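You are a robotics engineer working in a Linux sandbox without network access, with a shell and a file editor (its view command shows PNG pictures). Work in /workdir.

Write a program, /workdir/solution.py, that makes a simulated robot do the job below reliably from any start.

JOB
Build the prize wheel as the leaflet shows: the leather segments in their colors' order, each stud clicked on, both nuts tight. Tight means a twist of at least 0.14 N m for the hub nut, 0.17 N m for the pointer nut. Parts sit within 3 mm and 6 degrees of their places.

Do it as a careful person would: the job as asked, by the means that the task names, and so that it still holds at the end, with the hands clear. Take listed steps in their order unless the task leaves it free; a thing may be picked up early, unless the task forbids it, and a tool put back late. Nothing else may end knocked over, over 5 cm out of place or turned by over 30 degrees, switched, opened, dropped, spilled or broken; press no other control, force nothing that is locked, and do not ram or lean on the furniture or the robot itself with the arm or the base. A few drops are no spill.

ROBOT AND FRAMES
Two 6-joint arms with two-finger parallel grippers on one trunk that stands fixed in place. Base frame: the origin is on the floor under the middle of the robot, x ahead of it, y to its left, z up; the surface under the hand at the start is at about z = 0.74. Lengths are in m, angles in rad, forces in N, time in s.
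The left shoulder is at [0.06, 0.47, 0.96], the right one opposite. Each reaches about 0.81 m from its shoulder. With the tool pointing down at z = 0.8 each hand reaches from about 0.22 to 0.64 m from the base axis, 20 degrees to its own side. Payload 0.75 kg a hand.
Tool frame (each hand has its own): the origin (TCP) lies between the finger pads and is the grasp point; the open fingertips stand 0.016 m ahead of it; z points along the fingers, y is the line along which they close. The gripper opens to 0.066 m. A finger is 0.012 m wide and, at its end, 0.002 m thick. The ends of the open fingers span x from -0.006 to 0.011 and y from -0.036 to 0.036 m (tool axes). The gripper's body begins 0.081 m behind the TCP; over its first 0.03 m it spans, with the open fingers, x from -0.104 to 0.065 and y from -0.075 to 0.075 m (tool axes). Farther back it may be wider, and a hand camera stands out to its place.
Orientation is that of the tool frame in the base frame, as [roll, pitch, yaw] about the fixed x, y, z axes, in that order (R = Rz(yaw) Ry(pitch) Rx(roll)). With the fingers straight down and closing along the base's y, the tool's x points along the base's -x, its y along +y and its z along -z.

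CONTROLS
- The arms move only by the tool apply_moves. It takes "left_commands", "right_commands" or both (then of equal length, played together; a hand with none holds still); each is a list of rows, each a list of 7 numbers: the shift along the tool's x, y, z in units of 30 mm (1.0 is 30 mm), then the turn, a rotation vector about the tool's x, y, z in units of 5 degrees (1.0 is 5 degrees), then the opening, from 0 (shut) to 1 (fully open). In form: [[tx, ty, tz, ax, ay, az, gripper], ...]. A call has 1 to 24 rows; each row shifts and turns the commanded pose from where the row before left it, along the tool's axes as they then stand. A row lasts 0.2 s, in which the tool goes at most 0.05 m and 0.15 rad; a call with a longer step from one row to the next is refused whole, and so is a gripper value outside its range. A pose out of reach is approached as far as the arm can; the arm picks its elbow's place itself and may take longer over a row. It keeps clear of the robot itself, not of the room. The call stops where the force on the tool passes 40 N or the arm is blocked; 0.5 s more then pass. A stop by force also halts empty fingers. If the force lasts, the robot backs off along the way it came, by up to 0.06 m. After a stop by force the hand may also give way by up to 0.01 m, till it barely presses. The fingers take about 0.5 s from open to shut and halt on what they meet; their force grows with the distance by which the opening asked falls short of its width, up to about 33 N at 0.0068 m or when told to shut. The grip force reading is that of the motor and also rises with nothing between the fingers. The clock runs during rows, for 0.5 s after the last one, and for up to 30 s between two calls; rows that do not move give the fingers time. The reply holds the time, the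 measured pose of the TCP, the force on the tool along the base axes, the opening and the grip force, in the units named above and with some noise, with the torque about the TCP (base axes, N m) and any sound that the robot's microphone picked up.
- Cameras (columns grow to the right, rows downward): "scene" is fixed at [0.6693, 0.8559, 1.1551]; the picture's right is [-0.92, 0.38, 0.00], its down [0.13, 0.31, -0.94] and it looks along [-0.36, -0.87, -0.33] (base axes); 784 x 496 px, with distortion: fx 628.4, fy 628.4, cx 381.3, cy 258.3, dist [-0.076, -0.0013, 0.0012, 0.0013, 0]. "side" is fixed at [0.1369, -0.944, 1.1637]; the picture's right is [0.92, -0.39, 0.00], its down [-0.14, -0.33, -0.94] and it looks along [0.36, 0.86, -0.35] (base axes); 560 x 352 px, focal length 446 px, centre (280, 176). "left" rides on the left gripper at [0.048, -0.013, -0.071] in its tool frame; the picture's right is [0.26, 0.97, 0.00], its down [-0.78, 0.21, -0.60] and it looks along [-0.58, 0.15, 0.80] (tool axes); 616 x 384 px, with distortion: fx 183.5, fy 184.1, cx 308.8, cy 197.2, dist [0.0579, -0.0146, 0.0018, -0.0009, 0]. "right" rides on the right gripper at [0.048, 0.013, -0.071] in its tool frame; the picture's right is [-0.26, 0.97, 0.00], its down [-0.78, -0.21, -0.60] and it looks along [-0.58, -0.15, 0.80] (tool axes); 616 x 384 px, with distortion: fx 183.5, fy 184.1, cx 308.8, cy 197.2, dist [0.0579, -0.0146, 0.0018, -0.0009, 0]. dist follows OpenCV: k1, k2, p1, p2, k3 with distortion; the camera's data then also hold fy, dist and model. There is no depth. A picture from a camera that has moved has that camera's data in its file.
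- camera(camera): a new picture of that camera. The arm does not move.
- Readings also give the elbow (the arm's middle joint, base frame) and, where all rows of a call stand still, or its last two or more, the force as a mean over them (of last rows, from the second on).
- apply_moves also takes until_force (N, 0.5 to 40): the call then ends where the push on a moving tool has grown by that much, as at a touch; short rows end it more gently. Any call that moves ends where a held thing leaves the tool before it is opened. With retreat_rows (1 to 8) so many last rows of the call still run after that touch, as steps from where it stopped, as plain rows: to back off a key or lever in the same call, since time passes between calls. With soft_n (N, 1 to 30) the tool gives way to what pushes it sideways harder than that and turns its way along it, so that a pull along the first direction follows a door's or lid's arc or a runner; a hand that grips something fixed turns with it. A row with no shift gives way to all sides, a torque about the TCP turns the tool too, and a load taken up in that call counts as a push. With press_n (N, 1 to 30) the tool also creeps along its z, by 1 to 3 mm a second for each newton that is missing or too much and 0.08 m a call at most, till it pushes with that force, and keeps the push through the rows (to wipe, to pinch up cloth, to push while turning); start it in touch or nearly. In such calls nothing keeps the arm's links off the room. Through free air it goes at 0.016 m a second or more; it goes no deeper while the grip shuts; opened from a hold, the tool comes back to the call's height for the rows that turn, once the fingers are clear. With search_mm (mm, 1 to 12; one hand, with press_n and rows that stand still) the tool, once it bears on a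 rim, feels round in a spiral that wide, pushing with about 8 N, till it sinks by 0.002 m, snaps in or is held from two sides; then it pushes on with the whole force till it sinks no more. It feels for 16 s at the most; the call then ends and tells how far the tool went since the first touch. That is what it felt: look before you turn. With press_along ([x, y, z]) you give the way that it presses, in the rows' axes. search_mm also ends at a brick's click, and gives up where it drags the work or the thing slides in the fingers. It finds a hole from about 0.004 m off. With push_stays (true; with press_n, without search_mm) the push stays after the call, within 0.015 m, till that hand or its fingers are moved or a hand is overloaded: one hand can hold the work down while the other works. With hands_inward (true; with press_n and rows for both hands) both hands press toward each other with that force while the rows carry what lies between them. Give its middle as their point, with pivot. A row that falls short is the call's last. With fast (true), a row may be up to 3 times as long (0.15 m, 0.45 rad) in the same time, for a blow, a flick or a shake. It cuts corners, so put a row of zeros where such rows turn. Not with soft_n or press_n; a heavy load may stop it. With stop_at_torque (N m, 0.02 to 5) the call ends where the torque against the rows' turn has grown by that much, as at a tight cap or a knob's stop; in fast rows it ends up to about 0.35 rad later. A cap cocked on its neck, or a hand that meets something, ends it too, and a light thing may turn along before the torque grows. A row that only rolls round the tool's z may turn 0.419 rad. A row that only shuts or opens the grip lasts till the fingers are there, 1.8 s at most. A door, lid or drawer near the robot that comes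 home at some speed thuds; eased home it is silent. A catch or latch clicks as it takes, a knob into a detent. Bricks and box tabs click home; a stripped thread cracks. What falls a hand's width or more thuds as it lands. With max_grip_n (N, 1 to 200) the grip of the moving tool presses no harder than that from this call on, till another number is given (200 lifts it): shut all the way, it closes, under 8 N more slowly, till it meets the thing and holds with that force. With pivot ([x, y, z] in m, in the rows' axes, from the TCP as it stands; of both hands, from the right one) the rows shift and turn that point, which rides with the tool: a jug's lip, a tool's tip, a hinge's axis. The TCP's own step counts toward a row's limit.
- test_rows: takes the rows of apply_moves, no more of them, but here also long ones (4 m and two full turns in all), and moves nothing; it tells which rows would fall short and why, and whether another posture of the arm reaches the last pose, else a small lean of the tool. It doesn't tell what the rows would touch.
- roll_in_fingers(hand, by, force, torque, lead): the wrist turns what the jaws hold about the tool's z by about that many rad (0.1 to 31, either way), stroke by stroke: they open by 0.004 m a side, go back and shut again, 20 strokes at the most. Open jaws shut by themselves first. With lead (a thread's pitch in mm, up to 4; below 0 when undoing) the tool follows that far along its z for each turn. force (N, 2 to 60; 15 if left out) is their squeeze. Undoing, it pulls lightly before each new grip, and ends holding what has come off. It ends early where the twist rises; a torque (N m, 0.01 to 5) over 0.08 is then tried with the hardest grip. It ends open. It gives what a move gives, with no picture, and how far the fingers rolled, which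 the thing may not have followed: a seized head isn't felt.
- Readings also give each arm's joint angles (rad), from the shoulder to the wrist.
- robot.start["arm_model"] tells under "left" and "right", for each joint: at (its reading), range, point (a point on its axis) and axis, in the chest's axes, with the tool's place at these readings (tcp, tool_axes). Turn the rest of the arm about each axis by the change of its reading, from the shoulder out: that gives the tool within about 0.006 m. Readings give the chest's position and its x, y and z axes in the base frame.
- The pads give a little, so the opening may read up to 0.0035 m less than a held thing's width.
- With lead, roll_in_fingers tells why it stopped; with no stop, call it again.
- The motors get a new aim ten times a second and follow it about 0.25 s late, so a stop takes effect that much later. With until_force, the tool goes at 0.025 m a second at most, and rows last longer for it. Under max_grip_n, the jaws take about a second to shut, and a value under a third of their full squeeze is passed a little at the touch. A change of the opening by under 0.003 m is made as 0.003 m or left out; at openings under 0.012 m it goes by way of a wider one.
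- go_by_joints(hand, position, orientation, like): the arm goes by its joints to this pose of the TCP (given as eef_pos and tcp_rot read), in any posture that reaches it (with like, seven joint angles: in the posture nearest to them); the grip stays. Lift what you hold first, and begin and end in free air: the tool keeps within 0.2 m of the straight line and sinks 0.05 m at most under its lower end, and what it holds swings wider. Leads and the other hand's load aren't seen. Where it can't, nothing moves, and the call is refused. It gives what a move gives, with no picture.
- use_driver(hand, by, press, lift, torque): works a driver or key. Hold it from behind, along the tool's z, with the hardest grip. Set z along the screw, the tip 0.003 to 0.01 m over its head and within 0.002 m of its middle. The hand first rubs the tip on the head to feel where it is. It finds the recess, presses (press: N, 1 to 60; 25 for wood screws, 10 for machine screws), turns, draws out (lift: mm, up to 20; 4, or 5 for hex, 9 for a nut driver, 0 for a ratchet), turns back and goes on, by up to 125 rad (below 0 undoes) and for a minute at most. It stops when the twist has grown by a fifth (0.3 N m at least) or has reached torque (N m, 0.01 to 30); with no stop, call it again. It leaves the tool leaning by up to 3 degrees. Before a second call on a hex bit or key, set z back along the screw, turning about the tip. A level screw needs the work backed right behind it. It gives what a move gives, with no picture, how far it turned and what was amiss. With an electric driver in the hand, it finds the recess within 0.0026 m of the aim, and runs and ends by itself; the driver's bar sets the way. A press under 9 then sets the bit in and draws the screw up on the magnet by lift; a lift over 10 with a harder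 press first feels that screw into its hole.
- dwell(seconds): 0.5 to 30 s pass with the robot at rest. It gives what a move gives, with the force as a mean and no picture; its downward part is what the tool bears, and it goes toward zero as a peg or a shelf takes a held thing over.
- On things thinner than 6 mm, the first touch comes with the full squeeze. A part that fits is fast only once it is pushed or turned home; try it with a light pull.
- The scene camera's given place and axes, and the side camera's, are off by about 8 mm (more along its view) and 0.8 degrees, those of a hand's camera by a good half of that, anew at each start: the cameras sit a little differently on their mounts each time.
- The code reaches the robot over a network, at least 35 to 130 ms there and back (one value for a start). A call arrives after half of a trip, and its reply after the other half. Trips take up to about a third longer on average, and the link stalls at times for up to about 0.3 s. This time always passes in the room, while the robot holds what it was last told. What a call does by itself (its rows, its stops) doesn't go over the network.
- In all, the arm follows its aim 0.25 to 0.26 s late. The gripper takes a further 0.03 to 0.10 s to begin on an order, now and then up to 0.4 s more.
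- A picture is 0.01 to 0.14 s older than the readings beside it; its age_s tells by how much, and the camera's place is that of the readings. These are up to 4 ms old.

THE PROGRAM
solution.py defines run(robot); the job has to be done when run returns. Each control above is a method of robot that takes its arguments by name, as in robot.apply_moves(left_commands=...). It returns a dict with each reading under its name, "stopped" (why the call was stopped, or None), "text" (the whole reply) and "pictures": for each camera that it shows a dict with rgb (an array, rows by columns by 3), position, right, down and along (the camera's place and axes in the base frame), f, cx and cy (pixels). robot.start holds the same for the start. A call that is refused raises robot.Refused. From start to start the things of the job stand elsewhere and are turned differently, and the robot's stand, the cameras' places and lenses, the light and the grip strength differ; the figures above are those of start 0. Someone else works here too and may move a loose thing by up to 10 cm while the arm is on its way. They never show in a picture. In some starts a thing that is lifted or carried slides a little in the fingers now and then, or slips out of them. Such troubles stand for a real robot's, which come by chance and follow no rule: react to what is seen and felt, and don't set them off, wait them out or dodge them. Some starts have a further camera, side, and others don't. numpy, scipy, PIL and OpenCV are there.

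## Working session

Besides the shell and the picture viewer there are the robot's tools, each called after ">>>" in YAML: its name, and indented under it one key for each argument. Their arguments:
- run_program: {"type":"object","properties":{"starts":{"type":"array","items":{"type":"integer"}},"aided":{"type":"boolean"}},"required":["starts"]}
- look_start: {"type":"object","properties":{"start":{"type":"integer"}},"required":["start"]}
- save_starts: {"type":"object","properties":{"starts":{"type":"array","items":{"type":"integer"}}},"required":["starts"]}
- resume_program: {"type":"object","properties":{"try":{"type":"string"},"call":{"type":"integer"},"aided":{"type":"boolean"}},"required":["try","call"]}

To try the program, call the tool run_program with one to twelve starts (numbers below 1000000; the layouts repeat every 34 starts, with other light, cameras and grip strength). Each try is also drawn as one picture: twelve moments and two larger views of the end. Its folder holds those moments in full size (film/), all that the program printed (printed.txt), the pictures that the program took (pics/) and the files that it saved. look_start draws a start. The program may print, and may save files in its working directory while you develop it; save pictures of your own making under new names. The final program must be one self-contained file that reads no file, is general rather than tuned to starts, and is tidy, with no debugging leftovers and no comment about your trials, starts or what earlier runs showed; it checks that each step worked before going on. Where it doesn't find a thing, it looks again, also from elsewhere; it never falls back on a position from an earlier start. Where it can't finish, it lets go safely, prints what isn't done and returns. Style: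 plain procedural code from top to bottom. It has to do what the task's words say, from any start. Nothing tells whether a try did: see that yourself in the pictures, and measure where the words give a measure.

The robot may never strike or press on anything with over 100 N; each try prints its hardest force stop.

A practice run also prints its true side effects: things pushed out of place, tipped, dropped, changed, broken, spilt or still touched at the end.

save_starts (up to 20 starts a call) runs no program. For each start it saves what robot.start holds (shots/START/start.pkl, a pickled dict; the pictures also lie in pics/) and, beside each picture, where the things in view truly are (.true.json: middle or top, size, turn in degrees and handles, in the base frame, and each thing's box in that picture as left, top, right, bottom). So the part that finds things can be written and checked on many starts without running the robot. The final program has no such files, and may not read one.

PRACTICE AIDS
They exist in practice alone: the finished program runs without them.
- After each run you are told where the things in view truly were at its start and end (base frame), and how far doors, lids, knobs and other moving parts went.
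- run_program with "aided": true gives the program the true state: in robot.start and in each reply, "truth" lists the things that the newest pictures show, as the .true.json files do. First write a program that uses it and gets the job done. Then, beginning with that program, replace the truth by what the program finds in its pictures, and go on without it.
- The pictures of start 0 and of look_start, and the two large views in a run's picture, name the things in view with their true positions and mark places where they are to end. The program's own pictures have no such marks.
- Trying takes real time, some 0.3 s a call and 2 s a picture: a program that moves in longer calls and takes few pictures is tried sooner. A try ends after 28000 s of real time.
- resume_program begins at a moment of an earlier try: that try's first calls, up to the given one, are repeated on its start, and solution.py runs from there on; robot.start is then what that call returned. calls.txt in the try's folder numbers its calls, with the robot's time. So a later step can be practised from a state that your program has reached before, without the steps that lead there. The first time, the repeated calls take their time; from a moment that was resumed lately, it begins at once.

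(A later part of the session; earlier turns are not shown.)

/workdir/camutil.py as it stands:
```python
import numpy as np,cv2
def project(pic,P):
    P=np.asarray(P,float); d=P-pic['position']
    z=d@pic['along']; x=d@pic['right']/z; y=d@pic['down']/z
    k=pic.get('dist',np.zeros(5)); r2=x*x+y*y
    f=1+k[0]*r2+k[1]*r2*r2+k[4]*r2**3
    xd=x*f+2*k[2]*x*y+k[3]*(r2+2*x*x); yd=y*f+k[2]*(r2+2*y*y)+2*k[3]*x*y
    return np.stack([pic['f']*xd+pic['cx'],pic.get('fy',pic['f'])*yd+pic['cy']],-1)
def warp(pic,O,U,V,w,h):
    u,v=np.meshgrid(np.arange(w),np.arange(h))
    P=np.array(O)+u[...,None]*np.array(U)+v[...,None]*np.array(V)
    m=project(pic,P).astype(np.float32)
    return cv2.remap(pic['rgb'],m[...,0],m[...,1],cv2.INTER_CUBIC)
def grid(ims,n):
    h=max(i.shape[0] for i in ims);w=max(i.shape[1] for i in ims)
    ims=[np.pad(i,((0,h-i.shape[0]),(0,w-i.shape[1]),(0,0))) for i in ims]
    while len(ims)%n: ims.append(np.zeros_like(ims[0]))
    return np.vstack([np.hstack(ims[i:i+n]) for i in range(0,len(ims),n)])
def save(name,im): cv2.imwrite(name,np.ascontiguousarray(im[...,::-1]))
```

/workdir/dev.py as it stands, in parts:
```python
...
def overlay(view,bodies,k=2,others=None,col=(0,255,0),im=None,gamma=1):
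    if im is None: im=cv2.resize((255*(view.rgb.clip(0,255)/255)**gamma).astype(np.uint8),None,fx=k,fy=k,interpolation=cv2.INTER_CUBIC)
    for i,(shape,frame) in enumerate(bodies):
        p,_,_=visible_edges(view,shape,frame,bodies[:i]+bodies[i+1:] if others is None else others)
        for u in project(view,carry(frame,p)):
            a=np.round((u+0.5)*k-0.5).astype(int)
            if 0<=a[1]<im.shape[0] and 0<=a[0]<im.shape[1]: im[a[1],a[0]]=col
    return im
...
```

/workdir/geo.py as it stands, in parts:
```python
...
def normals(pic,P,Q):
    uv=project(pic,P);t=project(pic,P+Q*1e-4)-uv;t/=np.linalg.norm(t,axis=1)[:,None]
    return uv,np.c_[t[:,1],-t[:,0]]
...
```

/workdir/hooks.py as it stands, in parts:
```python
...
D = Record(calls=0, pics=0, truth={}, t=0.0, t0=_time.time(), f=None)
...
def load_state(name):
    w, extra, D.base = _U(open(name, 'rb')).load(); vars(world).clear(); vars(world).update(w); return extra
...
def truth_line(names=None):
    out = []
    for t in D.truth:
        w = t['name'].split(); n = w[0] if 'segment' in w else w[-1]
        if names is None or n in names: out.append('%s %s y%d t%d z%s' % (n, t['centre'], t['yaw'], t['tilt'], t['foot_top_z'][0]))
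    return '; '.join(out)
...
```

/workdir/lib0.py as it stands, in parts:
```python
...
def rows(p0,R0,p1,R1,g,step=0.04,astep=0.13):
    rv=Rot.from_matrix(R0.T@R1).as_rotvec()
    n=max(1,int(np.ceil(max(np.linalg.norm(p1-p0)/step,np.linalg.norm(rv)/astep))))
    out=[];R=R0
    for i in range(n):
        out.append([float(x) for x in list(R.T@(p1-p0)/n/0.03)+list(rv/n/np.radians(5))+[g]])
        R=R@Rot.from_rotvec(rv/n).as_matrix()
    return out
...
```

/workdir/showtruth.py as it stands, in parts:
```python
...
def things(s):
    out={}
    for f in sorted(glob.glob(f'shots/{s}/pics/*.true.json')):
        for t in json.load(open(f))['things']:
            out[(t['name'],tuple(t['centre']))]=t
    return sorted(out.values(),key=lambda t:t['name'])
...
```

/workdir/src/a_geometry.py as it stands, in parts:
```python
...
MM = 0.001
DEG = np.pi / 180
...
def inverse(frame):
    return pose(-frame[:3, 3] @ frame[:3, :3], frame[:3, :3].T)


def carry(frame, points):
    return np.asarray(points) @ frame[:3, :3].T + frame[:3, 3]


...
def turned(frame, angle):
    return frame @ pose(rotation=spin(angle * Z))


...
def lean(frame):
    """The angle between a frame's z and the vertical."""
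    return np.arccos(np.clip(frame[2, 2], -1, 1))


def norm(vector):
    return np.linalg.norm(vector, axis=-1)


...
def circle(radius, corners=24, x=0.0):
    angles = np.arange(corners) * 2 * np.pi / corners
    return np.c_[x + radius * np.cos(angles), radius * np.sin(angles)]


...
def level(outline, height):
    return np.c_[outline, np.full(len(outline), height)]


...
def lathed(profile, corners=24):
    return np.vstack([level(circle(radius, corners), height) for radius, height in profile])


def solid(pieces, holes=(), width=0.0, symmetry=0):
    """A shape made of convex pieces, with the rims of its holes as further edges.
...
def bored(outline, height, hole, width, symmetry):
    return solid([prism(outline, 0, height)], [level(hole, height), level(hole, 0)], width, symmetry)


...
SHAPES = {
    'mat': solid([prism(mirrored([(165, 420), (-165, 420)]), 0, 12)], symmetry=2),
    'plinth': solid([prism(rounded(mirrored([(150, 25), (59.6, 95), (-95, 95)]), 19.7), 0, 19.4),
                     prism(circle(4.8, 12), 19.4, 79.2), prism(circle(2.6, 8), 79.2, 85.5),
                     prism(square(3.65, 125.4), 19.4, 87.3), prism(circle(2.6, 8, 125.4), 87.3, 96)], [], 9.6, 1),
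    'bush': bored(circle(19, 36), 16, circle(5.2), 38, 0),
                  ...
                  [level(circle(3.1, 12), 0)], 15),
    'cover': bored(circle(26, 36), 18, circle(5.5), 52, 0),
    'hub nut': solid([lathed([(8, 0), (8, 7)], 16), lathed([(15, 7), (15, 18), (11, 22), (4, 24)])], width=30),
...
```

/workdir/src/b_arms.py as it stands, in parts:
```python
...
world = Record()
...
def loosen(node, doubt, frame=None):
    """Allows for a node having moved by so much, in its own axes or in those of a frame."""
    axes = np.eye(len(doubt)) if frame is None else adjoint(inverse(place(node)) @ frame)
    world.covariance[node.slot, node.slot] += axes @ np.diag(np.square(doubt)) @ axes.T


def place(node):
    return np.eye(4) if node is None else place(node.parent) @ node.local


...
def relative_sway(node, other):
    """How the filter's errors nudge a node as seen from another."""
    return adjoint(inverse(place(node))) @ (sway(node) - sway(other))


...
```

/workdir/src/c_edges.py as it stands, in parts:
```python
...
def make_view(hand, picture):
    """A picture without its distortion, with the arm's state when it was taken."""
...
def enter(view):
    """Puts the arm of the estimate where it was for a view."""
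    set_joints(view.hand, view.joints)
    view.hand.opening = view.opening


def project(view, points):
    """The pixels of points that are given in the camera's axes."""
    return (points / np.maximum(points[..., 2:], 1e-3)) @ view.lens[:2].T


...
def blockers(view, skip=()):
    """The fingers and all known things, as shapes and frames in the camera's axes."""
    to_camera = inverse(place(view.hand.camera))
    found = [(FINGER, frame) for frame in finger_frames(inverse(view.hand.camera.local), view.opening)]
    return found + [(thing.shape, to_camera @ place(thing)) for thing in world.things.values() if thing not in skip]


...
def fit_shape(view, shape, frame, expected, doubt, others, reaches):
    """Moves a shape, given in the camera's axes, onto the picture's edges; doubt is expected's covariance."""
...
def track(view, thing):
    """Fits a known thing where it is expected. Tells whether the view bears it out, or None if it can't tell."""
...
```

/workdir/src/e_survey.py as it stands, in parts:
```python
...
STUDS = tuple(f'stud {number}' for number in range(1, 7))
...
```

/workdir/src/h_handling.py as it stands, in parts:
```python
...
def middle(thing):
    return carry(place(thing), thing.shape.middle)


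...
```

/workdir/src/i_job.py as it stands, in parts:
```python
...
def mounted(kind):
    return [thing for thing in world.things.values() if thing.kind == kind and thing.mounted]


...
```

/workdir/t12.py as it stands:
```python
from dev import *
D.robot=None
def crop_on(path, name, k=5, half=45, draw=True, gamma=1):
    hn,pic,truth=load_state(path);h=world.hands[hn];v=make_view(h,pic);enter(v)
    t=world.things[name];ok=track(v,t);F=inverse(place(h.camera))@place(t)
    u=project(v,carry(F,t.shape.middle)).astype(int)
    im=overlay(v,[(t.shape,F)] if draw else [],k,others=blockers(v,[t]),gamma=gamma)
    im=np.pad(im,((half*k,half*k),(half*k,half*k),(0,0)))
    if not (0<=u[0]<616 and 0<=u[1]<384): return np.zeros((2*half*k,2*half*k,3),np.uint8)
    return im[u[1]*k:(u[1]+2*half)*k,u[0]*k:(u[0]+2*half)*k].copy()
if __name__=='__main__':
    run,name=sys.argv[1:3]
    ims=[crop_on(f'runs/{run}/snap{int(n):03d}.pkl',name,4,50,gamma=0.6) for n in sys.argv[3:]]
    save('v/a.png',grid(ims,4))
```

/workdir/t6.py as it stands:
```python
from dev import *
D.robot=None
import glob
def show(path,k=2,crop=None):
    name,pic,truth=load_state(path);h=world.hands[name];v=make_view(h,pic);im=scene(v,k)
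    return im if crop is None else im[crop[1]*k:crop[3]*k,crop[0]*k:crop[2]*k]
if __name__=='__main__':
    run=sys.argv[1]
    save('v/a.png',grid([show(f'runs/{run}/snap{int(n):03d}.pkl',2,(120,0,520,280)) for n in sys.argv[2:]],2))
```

View /workdir/v/b.png

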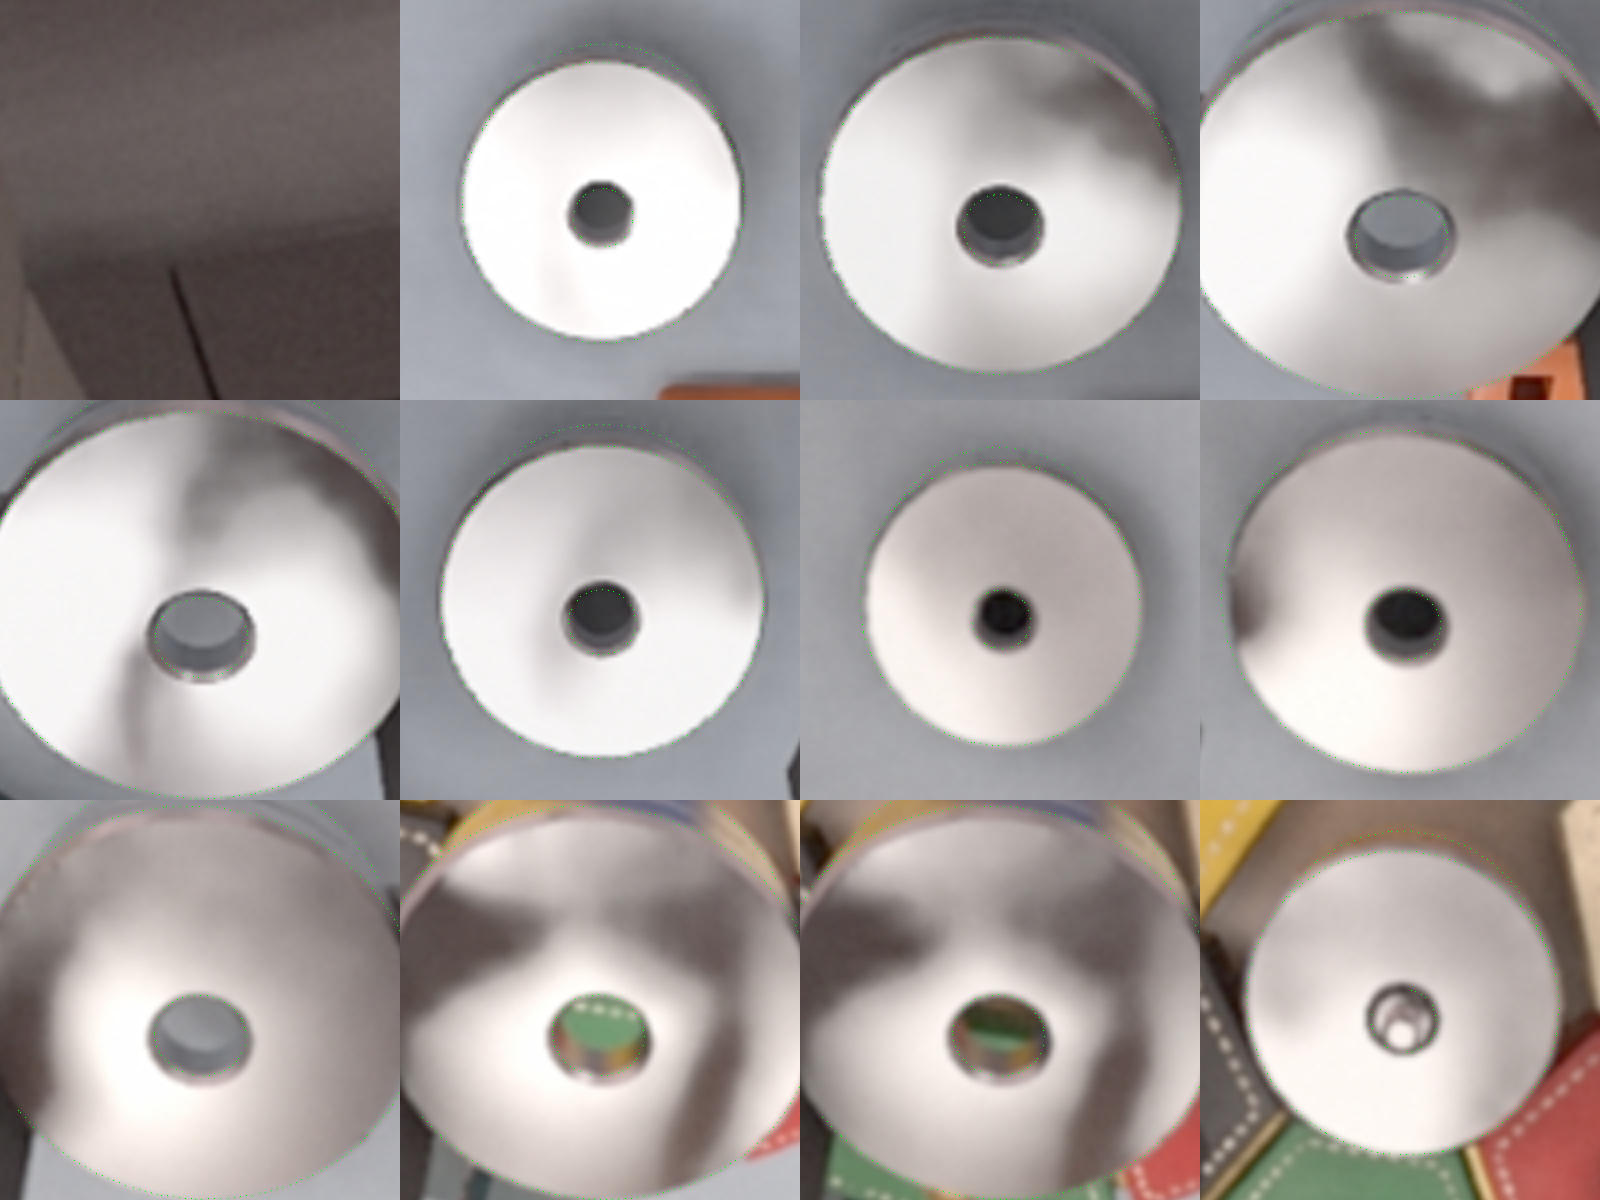

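View /workdir/v/a.png

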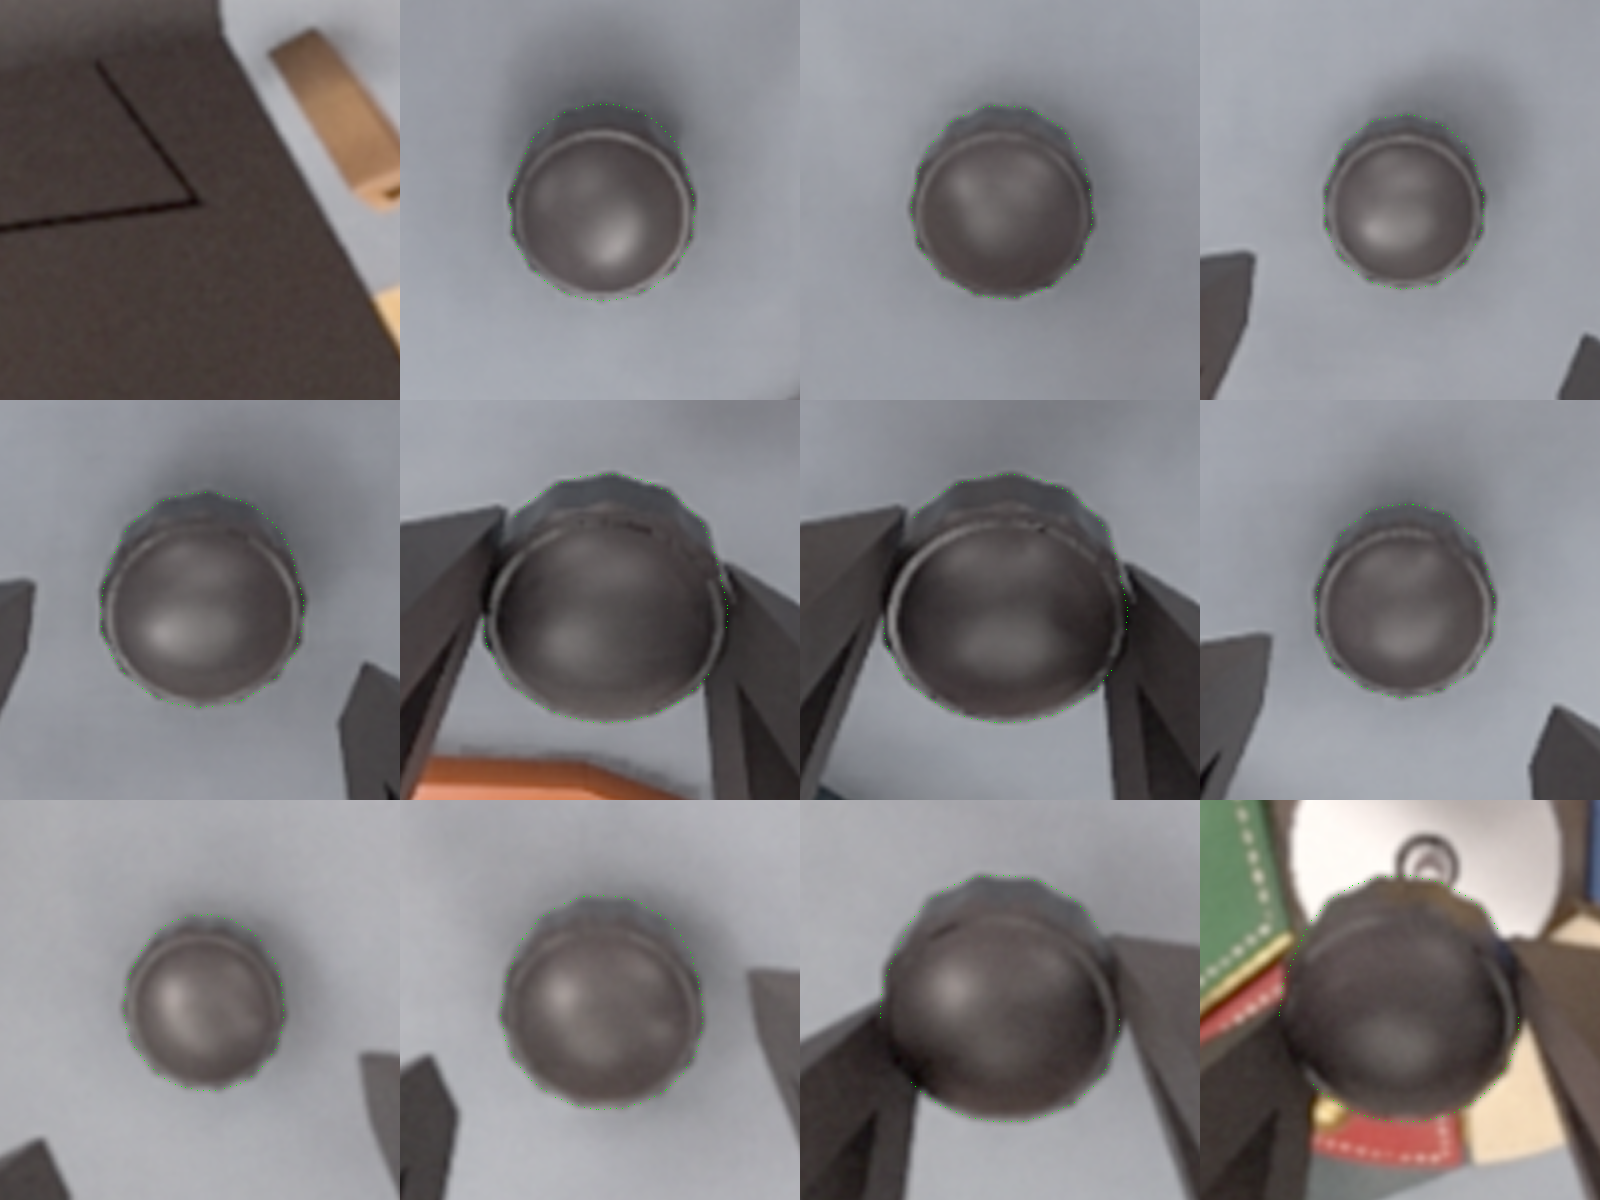

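```bash
cd /workdir && cat > t13.py <<'E'
from dev import *
D.robot=None
res={}
for rim,hole,hz,R in [(18,5.5,18,26),(16,6,18,26),(15,6,18,26),(14,6,18,26),(13,6,18,26),(15,6,17,26),(15,6.3,18,26),(15,6,18,25.6),(16,6,17,26),(12,6,18,26)]:
    SHAPES['cover']=solid([lathed([(R,0),(R,rim),(hole+1,hz)],36)],[level(circle(hole),hz),level(circle(hole),0)],52,0)
    out=[];zs=[]
    for n in (144,145,146,147,148,149,150,151,152,153,154):
        hn,pic,truth=load_state(f'runs/021_start6/snap{n}.pkl');h=world.hands[hn];v=make_view(h,pic);enter(v);t=world.things['cover']
        loosen(t,[1*MM,1*MM,0.3*MM,0.003,0.003,0]);track(v,t);out.append(t.score)
    print(rim,hole,hz,R,np.round(out,2),np.mean(out).round(3),(t.local[2,3]*1e3).round(1))
E
python3 t13.py; python3 t6.py 021_start9 88 92 96 100 2>&1 | tail -1; ls runs/021_start9/snap* | tail -1
```

```text
18 5.5 18 26 [0.71 0.82 0.76 0.78 0.84 0.84 0.79 0.76 0.84 0.81 0.76] 0.791 57.7
16 6 18 26 [0.92 0.88 0.78 0.78 0.91 0.94 0.88 0.75 0.85 0.82 0.77] 0.843 59.2
15 6 18 26 [0.8  0.76 0.76 0.75 0.8  0.9  0.73 0.58 0.8  0.57 0.74] 0.746 60.1
14 6 18 26 [0.79 0.78 0.71 0.73 0.81 0.83 0.72 0.49 0.77 0.48 0.74] 0.713 61.1
13 6 18 26 [0.81 0.77 0.51 0.75 0.82 0.82 0.69 0.47 0.75 0.49 0.74] 0.692 62.0
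15 6 17 26 [0.83 0.79 0.78 0.76 0.82 0.93 0.77 0.61 0.83 0.64 0.77] 0.775 60.1
15 6.3 18 26 [0.79 0.77 0.75 0.75 0.78 0.9  0.72 0.57 0.78 0.58 0.73] 0.74 60.1
15 6 18 25.6 [0.81 0.74 0.72 0.75 0.8  0.82 0.7  0.59 0.79 0.5  0.73] 0.722 61.7
16 6 17 26 [0.94 0.89 0.84 0.85 0.91 0.97 0.91 0.74 0.85 0.82 0.8 ] 0.865 59.3
12 6 18 26 [0.79 0.7  0.5  0.73 0.78 0.77 0.49 0.47 0.76 0.56 0.73] 0.663 62.8
runs/021_start9/snap128.pkl
```

View /workdir/v/a.png

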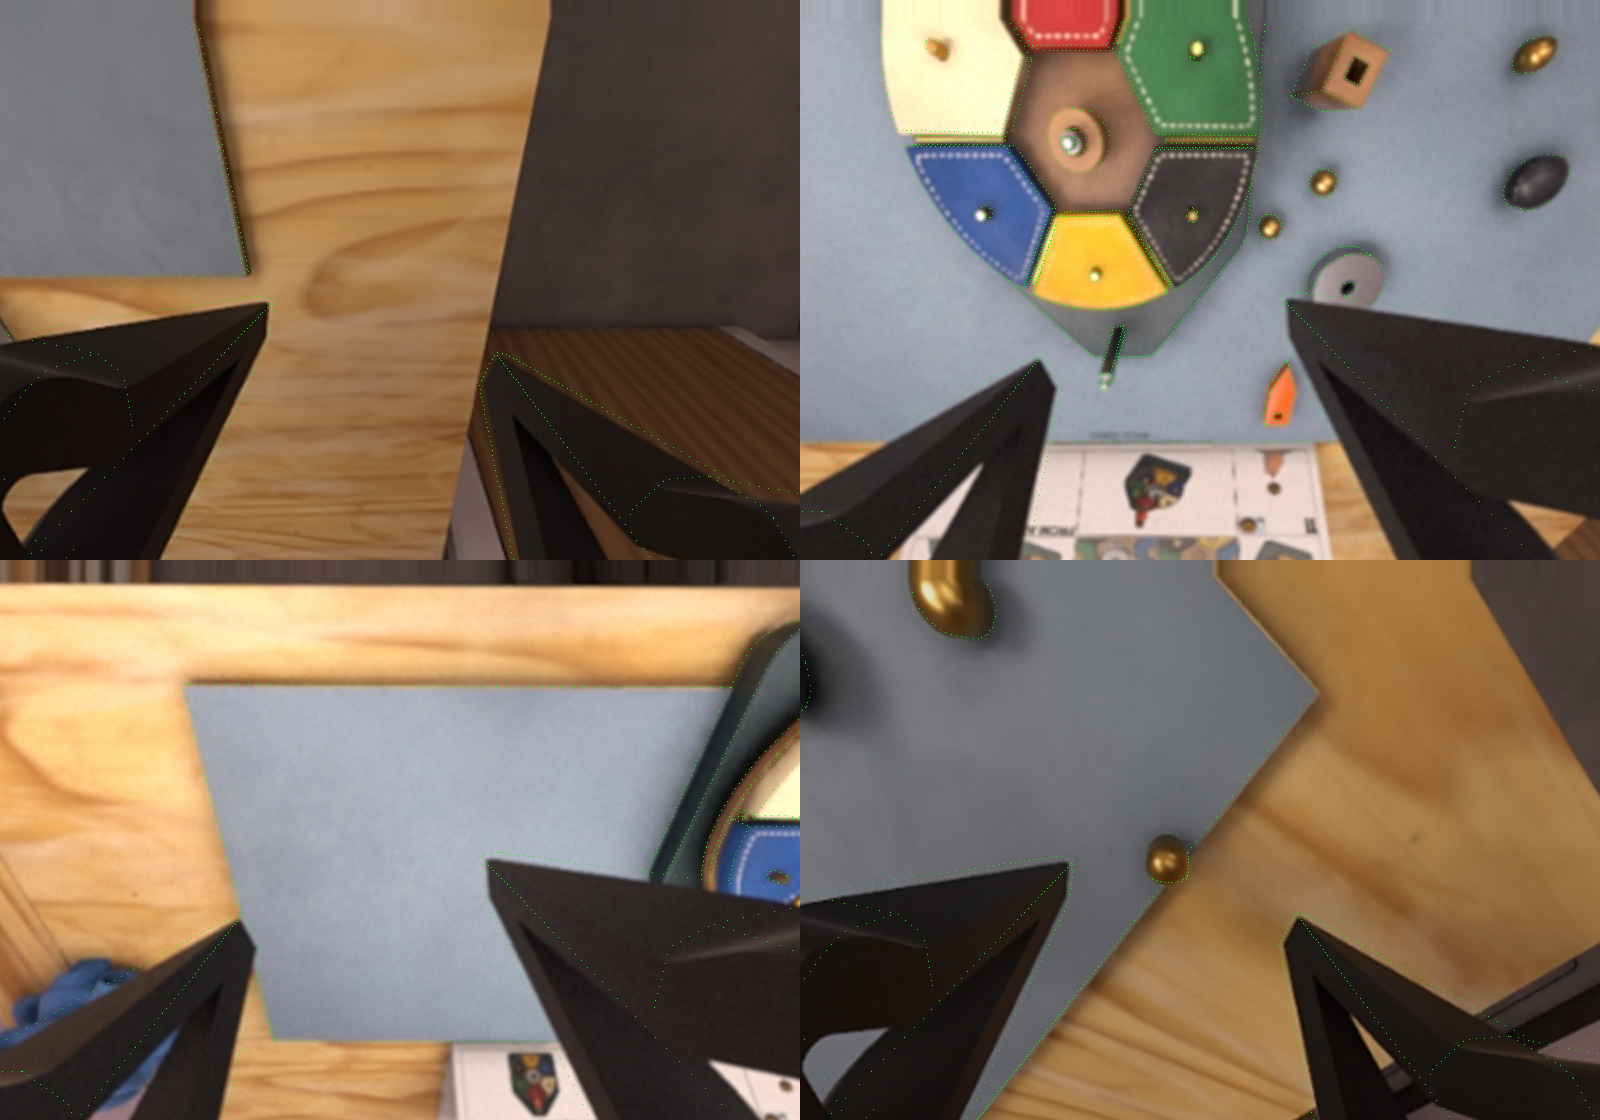

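```bash
cd /workdir && python3 - <<'E'
import re
p='src/a_geometry.py';s=open(p).read()
s=s.replace("""    'cover': bored(circle(26, 36), 18, circle(5.5), 52, 0),""","""    'cover': solid([lathed([(26, 0), (26, 16.3), (7, 17.3)], 36)], [level(circle(6), 17.3), level(circle(6), 0)], 52),""")
open(p,'w').write(s)
E
cat > t13.py <<'E'
from dev import *
D.robot=None
def merged(disc,mode):
    riders=[o for o in world.things.values() if o.parent is disc]
    sh=solid([h.points/MM for h in disc.shape.hulls]+[carry(r.local,r.shape.points)/MM for r in riders])
    z=sh.ends[...,2];r=norm(sh.ends[...,:2])
    keep={0:z[:,0]>-1,1:(z.min(1)>0.015)|(r.min(1)>0.0925),2:(z.min(1)>0.015)}[mode]
    sh.ends,sh.normals,sh.sharp=sh.ends[keep],sh.normals[keep],sh.sharp[keep]
    return sh,riders
for run,ns in (('021_start9',range(40,128,3)),('021_start6',range(30,140,4))):
  for n in ns:
    hn,pic,truth=load_state(f'runs/{run}/snap{n:03d}.pkl');h=world.hands[hn];v=make_view(h,pic);enter(v);d=world.things['disc']
    if norm((place(h)-place(d))[:2,3])>0.1 or not mounted('segment'): continue
    out=[]
    for mode in (0,1,2):
        sh,riders=merged(d,mode);row=[]
        for a in (0,12,30):
            ex=turned(inverse(place(h.camera))@place(d),a*DEG);rows=relative_sway(d,h.camera);doubt=rows@world.covariance@rows.T
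            if a: doubt[5]*=0.01;doubt[:,5]*=0.01
            f=fit_shape(v,sh,ex,ex,doubt,blockers(v,[d]+riders),[6,4,3,2,1.5]);row.append(f.score if f else 0)
        out.append(np.round(row,2))
    print(run,n,len(riders),*out)
E
python3 t13.py
```

```text
021_start9 43 1 [0.78 0.4  0.35] [0.76 0.55 0.52] [0.68 0.3  0.26]
021_start9 46 2 [0.73 0.37 0.4 ] [0.7  0.47 0.46] [0.67 0.35 0.32]
021_start9 52 2 [0.66 0.37 0.32] [0.53 0.46 0.41] [0.52 0.37 0.32]
021_start9 55 3 [0.57 0.33 0.35] [0.59 0.38 0.39] [0.67 0.35 0.35]
021_start9 61 4 [0.67 0.39 0.39] [0.61 0.42 0.44] [0.62 0.37 0.38]
021_start9 70 4 [0.62 0.35 0.34] [0.57 0.39 0.37] [0.59 0.33 0.33]
021_start9 76 5 [0.57 0.35 0.37] [0.55 0.44 0.5 ] [0.63 0.42 0.46]
021_start9 91 6 [0.67 0.38 0.44] [0.68 0.46 0.49] [0.71 0.45 0.49]
021_start9 106 7 [0.58 0.45 0.47] [0.56 0.48 0.5 ] [0.64 0.46 0.49]
021_start9 112 7 [0.54 0.37 0.41] [0.57 0.46 0.43] [0.58 0.38 0.4 ]
021_start9 115 7 [0.5  0.42 0.39] [0.54 0.47 0.4 ] [0.58 0.46 0.4 ]
021_start9 118 8 [0.53 0.35 0.41] [0.56 0.45 0.44] [0.64 0.41 0.39]
021_start9 124 8 [0.6  0.36 0.38] [0.61 0.4  0.41] [0.59 0.36 0.36]
021_start9 127 8 [0.51 0.31 0.39] [0.58 0.4  0.37] [0.53 0.33 0.34]
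021_start6 46 2 [0.65 0.35 0.38] [0.67 0.48 0.55] [0.7  0.49 0.55]
021_start6 54 2 [0.61 0.34 0.4 ] [0.64 0.39 0.36] [0.59 0.26 0.24]
021_start6 62 4 [0.6  0.41 0.42] [0.57 0.46 0.49] [0.65 0.4  0.41]
021_start6 70 4 [0.56 0.27 0.28] [0.62 0.39 0.4 ] [0.6  0.34 0.38]
021_start6 110 9 [0.58 0.37 0.3 ] [0.6  0.38 0.36] [0.61 0.37 0.31]
021_start6 114 10 [0.52 0.4  0.41] [0.61 0.44 0.42] [0.56 0.4  0.37]
021_start6 122 10 [0.62 0.32 0.38] [0.58 0.37 0.41] [0.59 0.37 0.39]
021_start6 134 11 [0.58 0.48 0.56] [0.57 0.5  0.47] [0.69 0.5  0.47]
021_start6 138 11 [0.65 0.36 0.38] [0.63 0.39 0.39] [0.7  0.43 0.43]
```

```bash
cd /workdir && cat > t14.py <<'E'
from dev import *
D.robot=None
ims=[]
for run,n in (('021_start9',127),('021_start6',114)):
    hn,pic,truth=load_state(f'runs/{run}/snap{n:03d}.pkl');h=world.hands[hn];v=make_view(h,pic);enter(v);d=world.things['disc']
    if h.held: track(v,h.held)
    print(track(v,world.things['plinth']),track(v,d),d.score)
    im=overlay(v,blockers(v),3,gamma=0.7);ims.append(im[:260*3,50*3:580*3])
save('v/a.png',grid(ims,1))
E
python3 t14.py
```

```text
True False 0.50072185394544
True True 0.6049088474509108
```

View /workdir/v/a.png

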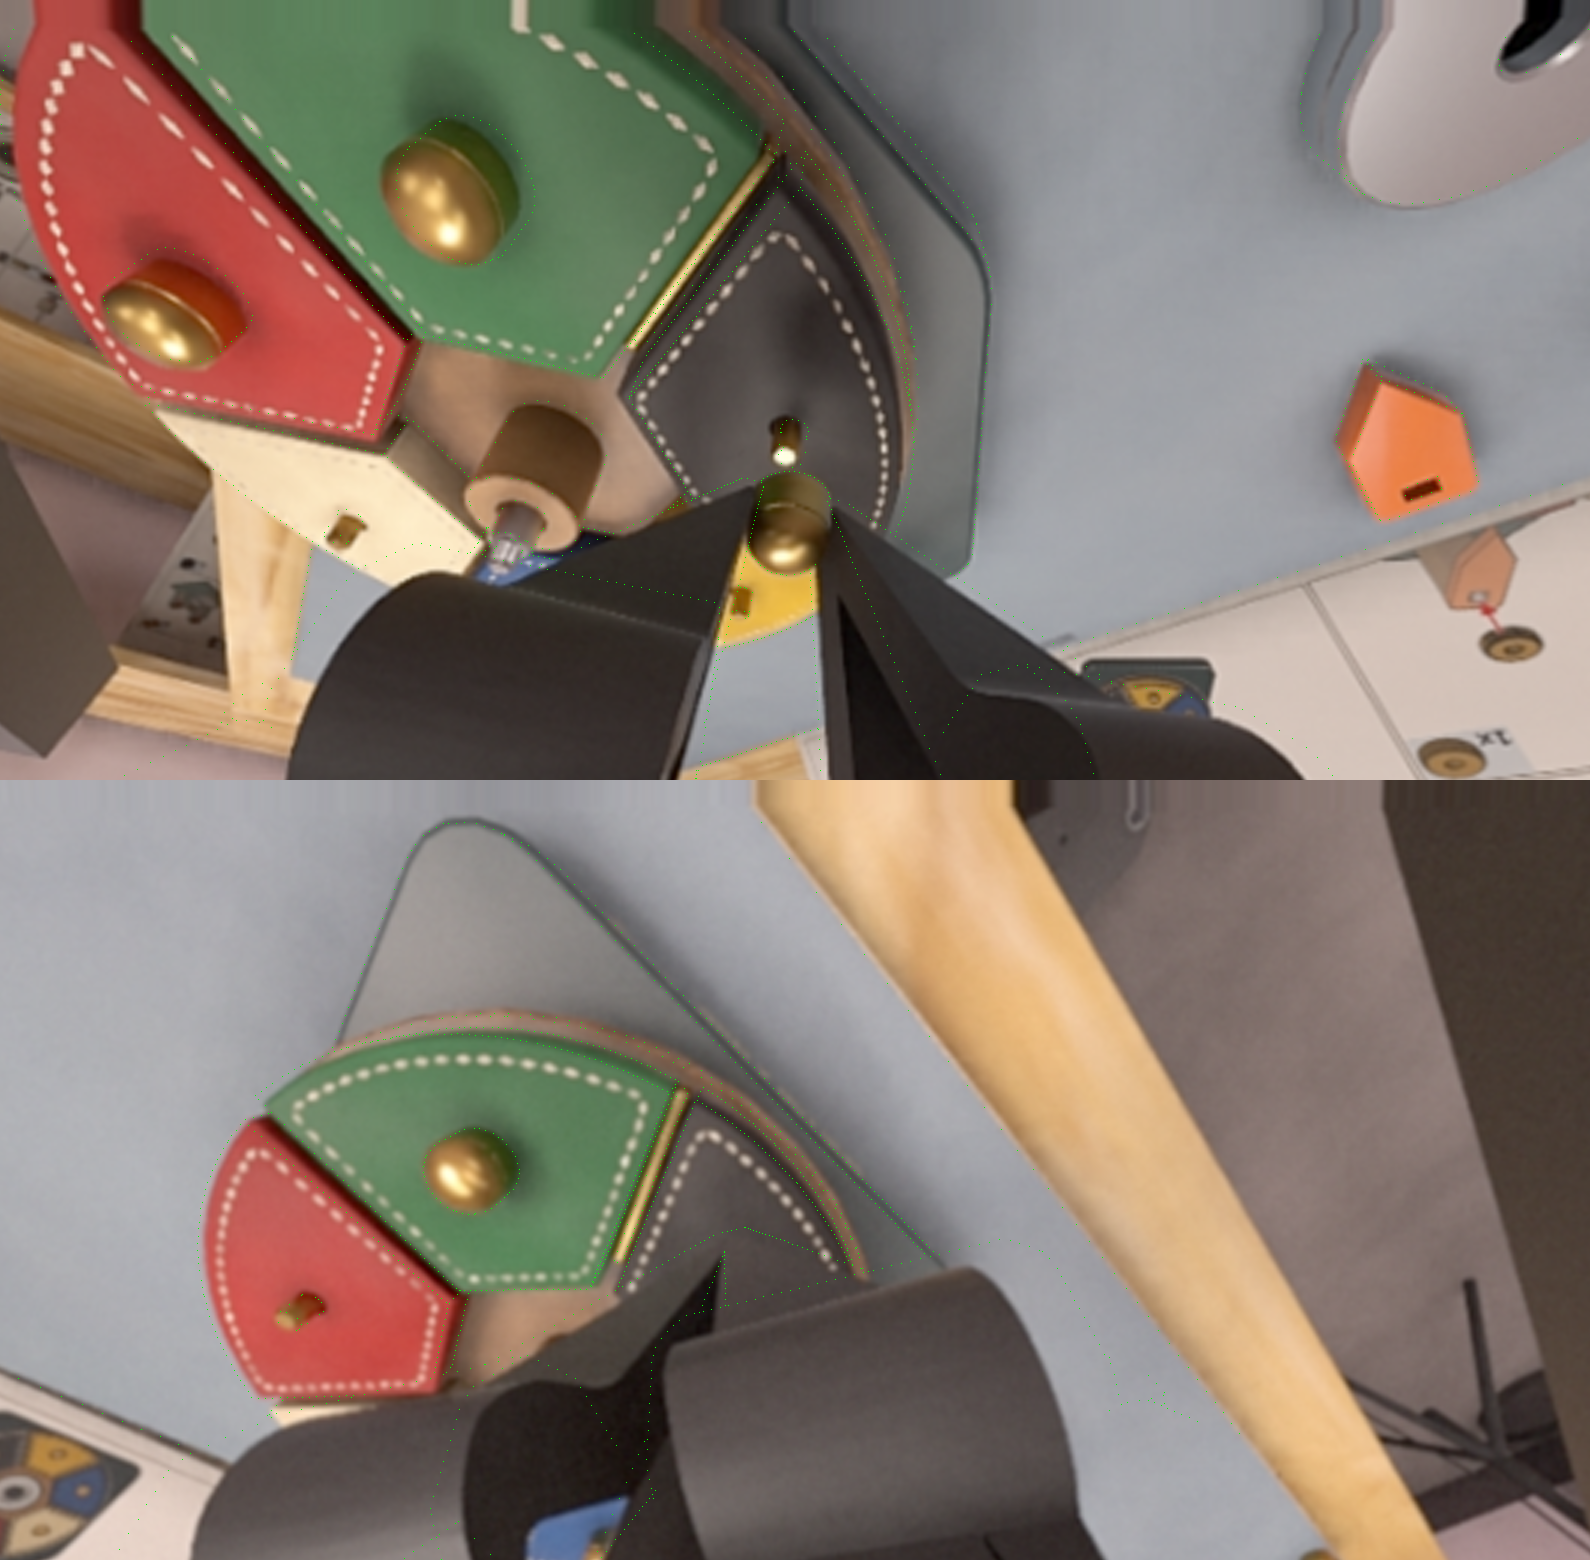

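```bash
cd /workdir && awk '/STATE yellow call/{f=1} f' runs/021_start1/log.txt | grep -v "ready\|touch\|bear\|stir\|lower\|push\|REPLY" | cut -c1-170 | head -120; python3 - <<'E'
from dev import *
D.robot=None
load_state('runs/021_start1/st_survey.pkl')
for n in STUDS+('hub nut','pointer nut'):
    t=world.things.get(n); print(n, t and (middle(t), lean(place(t))/DEG))
print(place(world.things['mat'])[:3,3])
E
```

```text
[347 462] STATE yellow call 347
[353 480] located stud 1 [0.308 0.095 0.76 ] lean 0 T:far
[353 480] PLAN stud 1 ('left', 0, 0, np.float64(1.54))
[355 486] look stud 1 True 0.99 mat None 0.87
[357 487] look stud 1 True 0.98
[359 490] grasp stud 1 [ 0.1 -0.   0.8 -0.1  0.3 -0.4]
[362 492] look stud 1 True 0.89
[362 492] held 0.0142 [ 0.5 -0.5  0.7 -0.4 -0.5 -0.7]
[362 492] STATE stud 1_held call 362
[364 495] look stud 1 True 0.90 plinth True 0.76 disc True 0.64
[366 496] look stud 1 True 0.88 plinth True 0.93 disc True 0.59
[380 509] look plinth True 0.93 disc True 0.74 stud 1 True 0.99
[380 509] LEFT stud 1 [ 0.  -0.  -0.1 -0.  -0.   0. ] T:far
[380 509] STATE stud 1 call 380
[385 519] located stud 2 [0.308 0.141 0.76 ] lean 0 T:far
[385 519] PLAN stud 2 ('left', 10, 0, np.float64(2.03))
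[387 527] look stud 2 True 1.00 mat None 0.87
[389 528] look stud 2 True 0.99
[391 530] grasp stud 2 [-0.1 -0.2 -0.8  0.1  0.1  0.6]
[394 532] look stud 2 True 0.94
[394 532] held 0.0142 [ 0.5 -0.3 -0.6 -0.1 -0.4  0.6]
[394 532] STATE stud 2_held call 394
[396 536] look stud 2 True 0.98 plinth True 0.83 disc True 0.66
[398 537] look stud 2 True 0.82 plinth True 0.86 disc True 0.67
[413 552] look plinth True 0.88 disc True 0.67 stud 2 True 0.97
[413 552] LEFT stud 2 [-0.1  0.  -0.5 -0.  -0.1 -0. ] T:far
[413 552] STATE stud 2 call 413
[419 568] located stud 3 [ 0.291 -0.079  0.76 ] lean 0 T:[-8.  1. -1.] y-102 t0 z[0.752, 0.767]
[419 568] PLAN stud 3 ('right', 5, 0, np.float64(1.67))
[421 577] look stud 3 True 0.92 mat True 0.87
[423 578] look stud 3 True 0.94
[424 580] grasp stud 3 [-0.   0.1  0.8  0.1 -0.   0.3]
[427 582] look stud 3 True 0.82
[427 582] held 0.014 [-0.2  0.1  0.6 -0.2 -0.2  0.9]
[427 582] STATE stud 3_held call 427
[429 586] look stud 3 True 0.77 plinth True 0.79 disc True 0.58
[431 587] look stud 3 True 0.82 plinth True 0.77 disc False 0.53
[447 602] look plinth True 0.92 disc True 0.61 stud 3 True 0.75
[447 602] LEFT stud 3 [ 0.4 -0.6 -0.1 -0.4 -0.  -0. ] T:[-9.  2. -0.] y-50 t0 z[0.81, 0.825]
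[447 602] STATE stud 3 call 447
[453 618] not found stud 4 0
[464 645] not found stud 4 1
[494 693] not found stud 4 2
[494 693] TROUBLE the stud 4 is not to be found
[494 693] PLAN stud 4 ('left', 5, 75, np.float64(3.03))
[494 693] wheel 75.00000000000001
[497 706] look disc True 0.59
[500 710] stroke [-0.2 -1.4  0.3 -0.1 -0.1 -0. ] [ 1.5  0.7  0.6 -0.1  0.3 -0.2]
[503 712] look disc True 0.63
[503 712] dial error 0.5107954194504648 disc [0.399, -0.058, 0.805] y-37 t0 z0.788
[503 712] wheel 38.89761094167037
[505 715] look disc True 0.66
[508 720] stroke [ 0.7 -0.6  0.4  0.2  0.3  0.1] [1.  0.8 0.4 0.3 0.2 0.1]
[511 721] look disc True 0.64
[511 721] dial error -0.8521938235852641 disc [0.399, -0.058, 0.805] y0 t0 z0.788
[511 721] wheel 1.3647996158302802
[511 721] PLAN stud 4 ('left', 5, 0, np.float64(1.72))
[514 733] look stud 4 True 0.80 mat True 0.77
[516 734] look stud 4 True 0.83
[519 737] grasp stud 4 [-0.4 -0.4 -0.3  0.3  0.   0.2]
[522 739] look stud 4 True 0.95
[522 739] held 0.014 [ 0.2  0.6  0.6 -0.4 -0.4  3. ]
[522 739] STATE stud 4_held call 522
[524 744] look stud 4 True 0.89 plinth True 0.75 disc True 0.74
[526 745] look stud 4 True 0.93 plinth True 0.82 disc True 0.70
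[542 760] look plinth True 0.95 disc True 0.69 stud 4 True 0.97
[542 760] LEFT stud 4 [-0.2 -0.1 -0.4 -0.1 -0.   0. ] T:[-7.  3. -0.] y51 t0 z[0.81, 0.825]
[542 760] STATE stud 4 call 542
[547 771] not found stud 5 0
[558 799] not found stud 5 1
[588 849] not found stud 5 2
[588 849] TROUBLE the stud 5 is not to be found
[588 849] RIGHT stud 5 left 9.446436020760157 45.48571037887919
[590 853] look stud 5 True 0.67 mat True 0.94
[592 855] look stud 5 True 0.58
[595 858] grasp stud 5 [ 0.5  0.1 -1.8 -0.3  0.3 -0.2]
[598 860] look stud 5 True 0.56
[598 860] held 0.014 [ 0.2  0.7 -1.2  0.2  1.8  1.4]
[601 869] look stud 5 True 0.56 mat None 0.94
[603 871] put down [ 1.   0.  -5.7 -0.6  0.7  0.9]
[607 874] look stud 5 True 0.57
[612 886] not found stud 5 0
[623 912] not found stud 5 1
[653 961] not found stud 5 2
[653 961] TROUBLE the stud 5 is not to be found
[653 961] RIGHT stud 5 left 4.595475604429434 25.00001720145317
[655 967] look stud 5 True 0.55 mat True 0.97
[657 968] look stud 5 False 0.54
[657 968] TROUBLE the stud 5 cannot be gripped as planned
[662 979] not found stud 5 0
[673 1006] not found stud 5 1
[703 1054] not found stud 5 2
[703 1054] TROUBLE the stud 5 is not to be found
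[703 1054] RIGHT stud 5 left 4.597919130061613 25.00049674813062
[705 1059] look stud 5 False 0.54 mat True 0.99
[705 1059] TROUBLE the stud 5 is not where it was
[705 1059] Traceback (most recent call last):
  File "solution.py", line 1827, in run
    experiment(D.robot)
    ~~~~~~~~~~^^^^^^^^^
  File "solution.py", line 1836, in experiment
    for name in ('bush', 'disc') + SEGMENTS + STUDS: mount(name)
                                                     ~~~~~^^^^^^
  File "solution.py", line 1754, in mount
    raise Trouble(f'the {name} could not be mounted')
<run_path>.Trouble: the stud 5 could not be mounted

[705 1059] END 198 pics 1440 s real
stud 1 (array([0.308, 0.095, 0.76 ]), np.float64(0.0035196578075461864))
stud 2 (array([0.308, 0.142, 0.76 ]), np.float64(0.0052771653784557905))
stud 3 (array([ 0.291, -0.08 ,  0.76 ]), np.float64(0.002966361924854615))
stud 4 (array([0.277, 0.336, 0.757]), np.float64(90.41341704958103))
stud 5 (array([0.471, 0.376, 0.748]), np.float64(90.00015827265928))
stud 6 (array([0.343, 0.37 , 0.747]), np.float64(90.73110488692453))
hub nut (array([0.361, 0.232, 0.764]), np.float64(0.011363568008465701))
pointer nut (array([0.36 , 0.296, 0.76 ]), np.float64(0.011930112302283297))
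[ 0.438 -0.059  0.74 ]
```

```bash
cd /workdir && cat > t15.py <<'E'
from dev import *
D.robot=None
from t12 import crop_on
run,name=sys.argv[1:3]
ims=[]
for f in sorted(glob.glob(f'runs/{run}/snap*.pkl')):
    hn,pic,truth=load_state(f);h=world.hands[hn]
    if D.base not in [int(a) for a in sys.argv[3:]]: continue
    v=make_view(h,pic);enter(v);t=world.things[name];F=inverse(place(h.camera))@place(t)
    u=project(v,carry(F,t.shape.middle)).astype(int);k,half=5,40
    im=overlay(v,[(t.shape,F)],k,others=blockers(v,[t]),gamma=0.8)
    im=np.pad(im,((half*k,half*k),(half*k,half*k),(0,0)));ims.append(im[u[1]*k:(u[1]+2*half)*k,u[0]*k:(u[0]+2*half)*k].copy())
    print(f,D.base,middle(t),lean(place(t))/DEG,truth_line(['stud']) if 0 else '')
save('v/a.png',grid(ims,4))
E
python3 t15.py 021_start1 'stud 4' 450 453 514 516 522; cp v/a.png v/b.png;  python3 t15.py 021_start1 'stud 5' 544 545 547 590 592 598 601 607 609 610 612 655 657 705; python3 - <<'E'
import cv2,numpy as np
a=cv2.imread('/workdir/v/a.png');b=cv2.imread('/workdir/v/b.png');cv2.imwrite('/workdir/v/a.png',np.vstack([b,a]))
E
```

```text
runs/021_start1/snap101.pkl 450 [0.276 0.336 0.757] 90.62386244379704 
runs/021_start1/snap102.pkl 453 [0.276 0.336 0.757] 90.62386244379704 
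runs/021_start1/snap125.pkl 514 [0.277 0.332 0.759] 8.615105958503353 
runs/021_start1/snap126.pkl 516 [0.278 0.332 0.759] 6.659828874357229 
runs/021_start1/snap127.pkl 522 [0.278 0.331 0.789] 4.596650208021718 
runs/021_start1/snap131.pkl 544 [0.47  0.374 0.748] 90.00015584975286 
runs/021_start1/snap132.pkl 547 [0.47  0.374 0.748] 90.00015584975286 
runs/021_start1/snap151.pkl 590 [0.262 0.273 0.747] 90.48534118567508 
runs/021_start1/snap152.pkl 592 [0.265 0.273 0.746] 87.20956862230204 
runs/021_start1/snap153.pkl 598 [0.261 0.272 0.771] 89.00296207225034 
runs/021_start1/snap154.pkl 601 [0.305 0.18  0.788] 45.93002929278604 
runs/021_start1/snap155.pkl 607 [0.309 0.18  0.76 ] 8.537736462515939e-07 
runs/021_start1/snap156.pkl 609 [0.312 0.18  0.76 ] 0.0033281324368461675 
runs/021_start1/snap157.pkl 612 [0.312 0.18  0.76 ] 0.0033281324368461675 
runs/021_start1/snap176.pkl 655 [0.314 0.18  0.759] 89.99934619982623 
runs/021_start1/snap177.pkl 657 [0.314 0.178 0.759] 89.95947992301096 
runs/021_start1/snap198.pkl 705 [0.315 0.18  0.759] 90.00049642457886 
```

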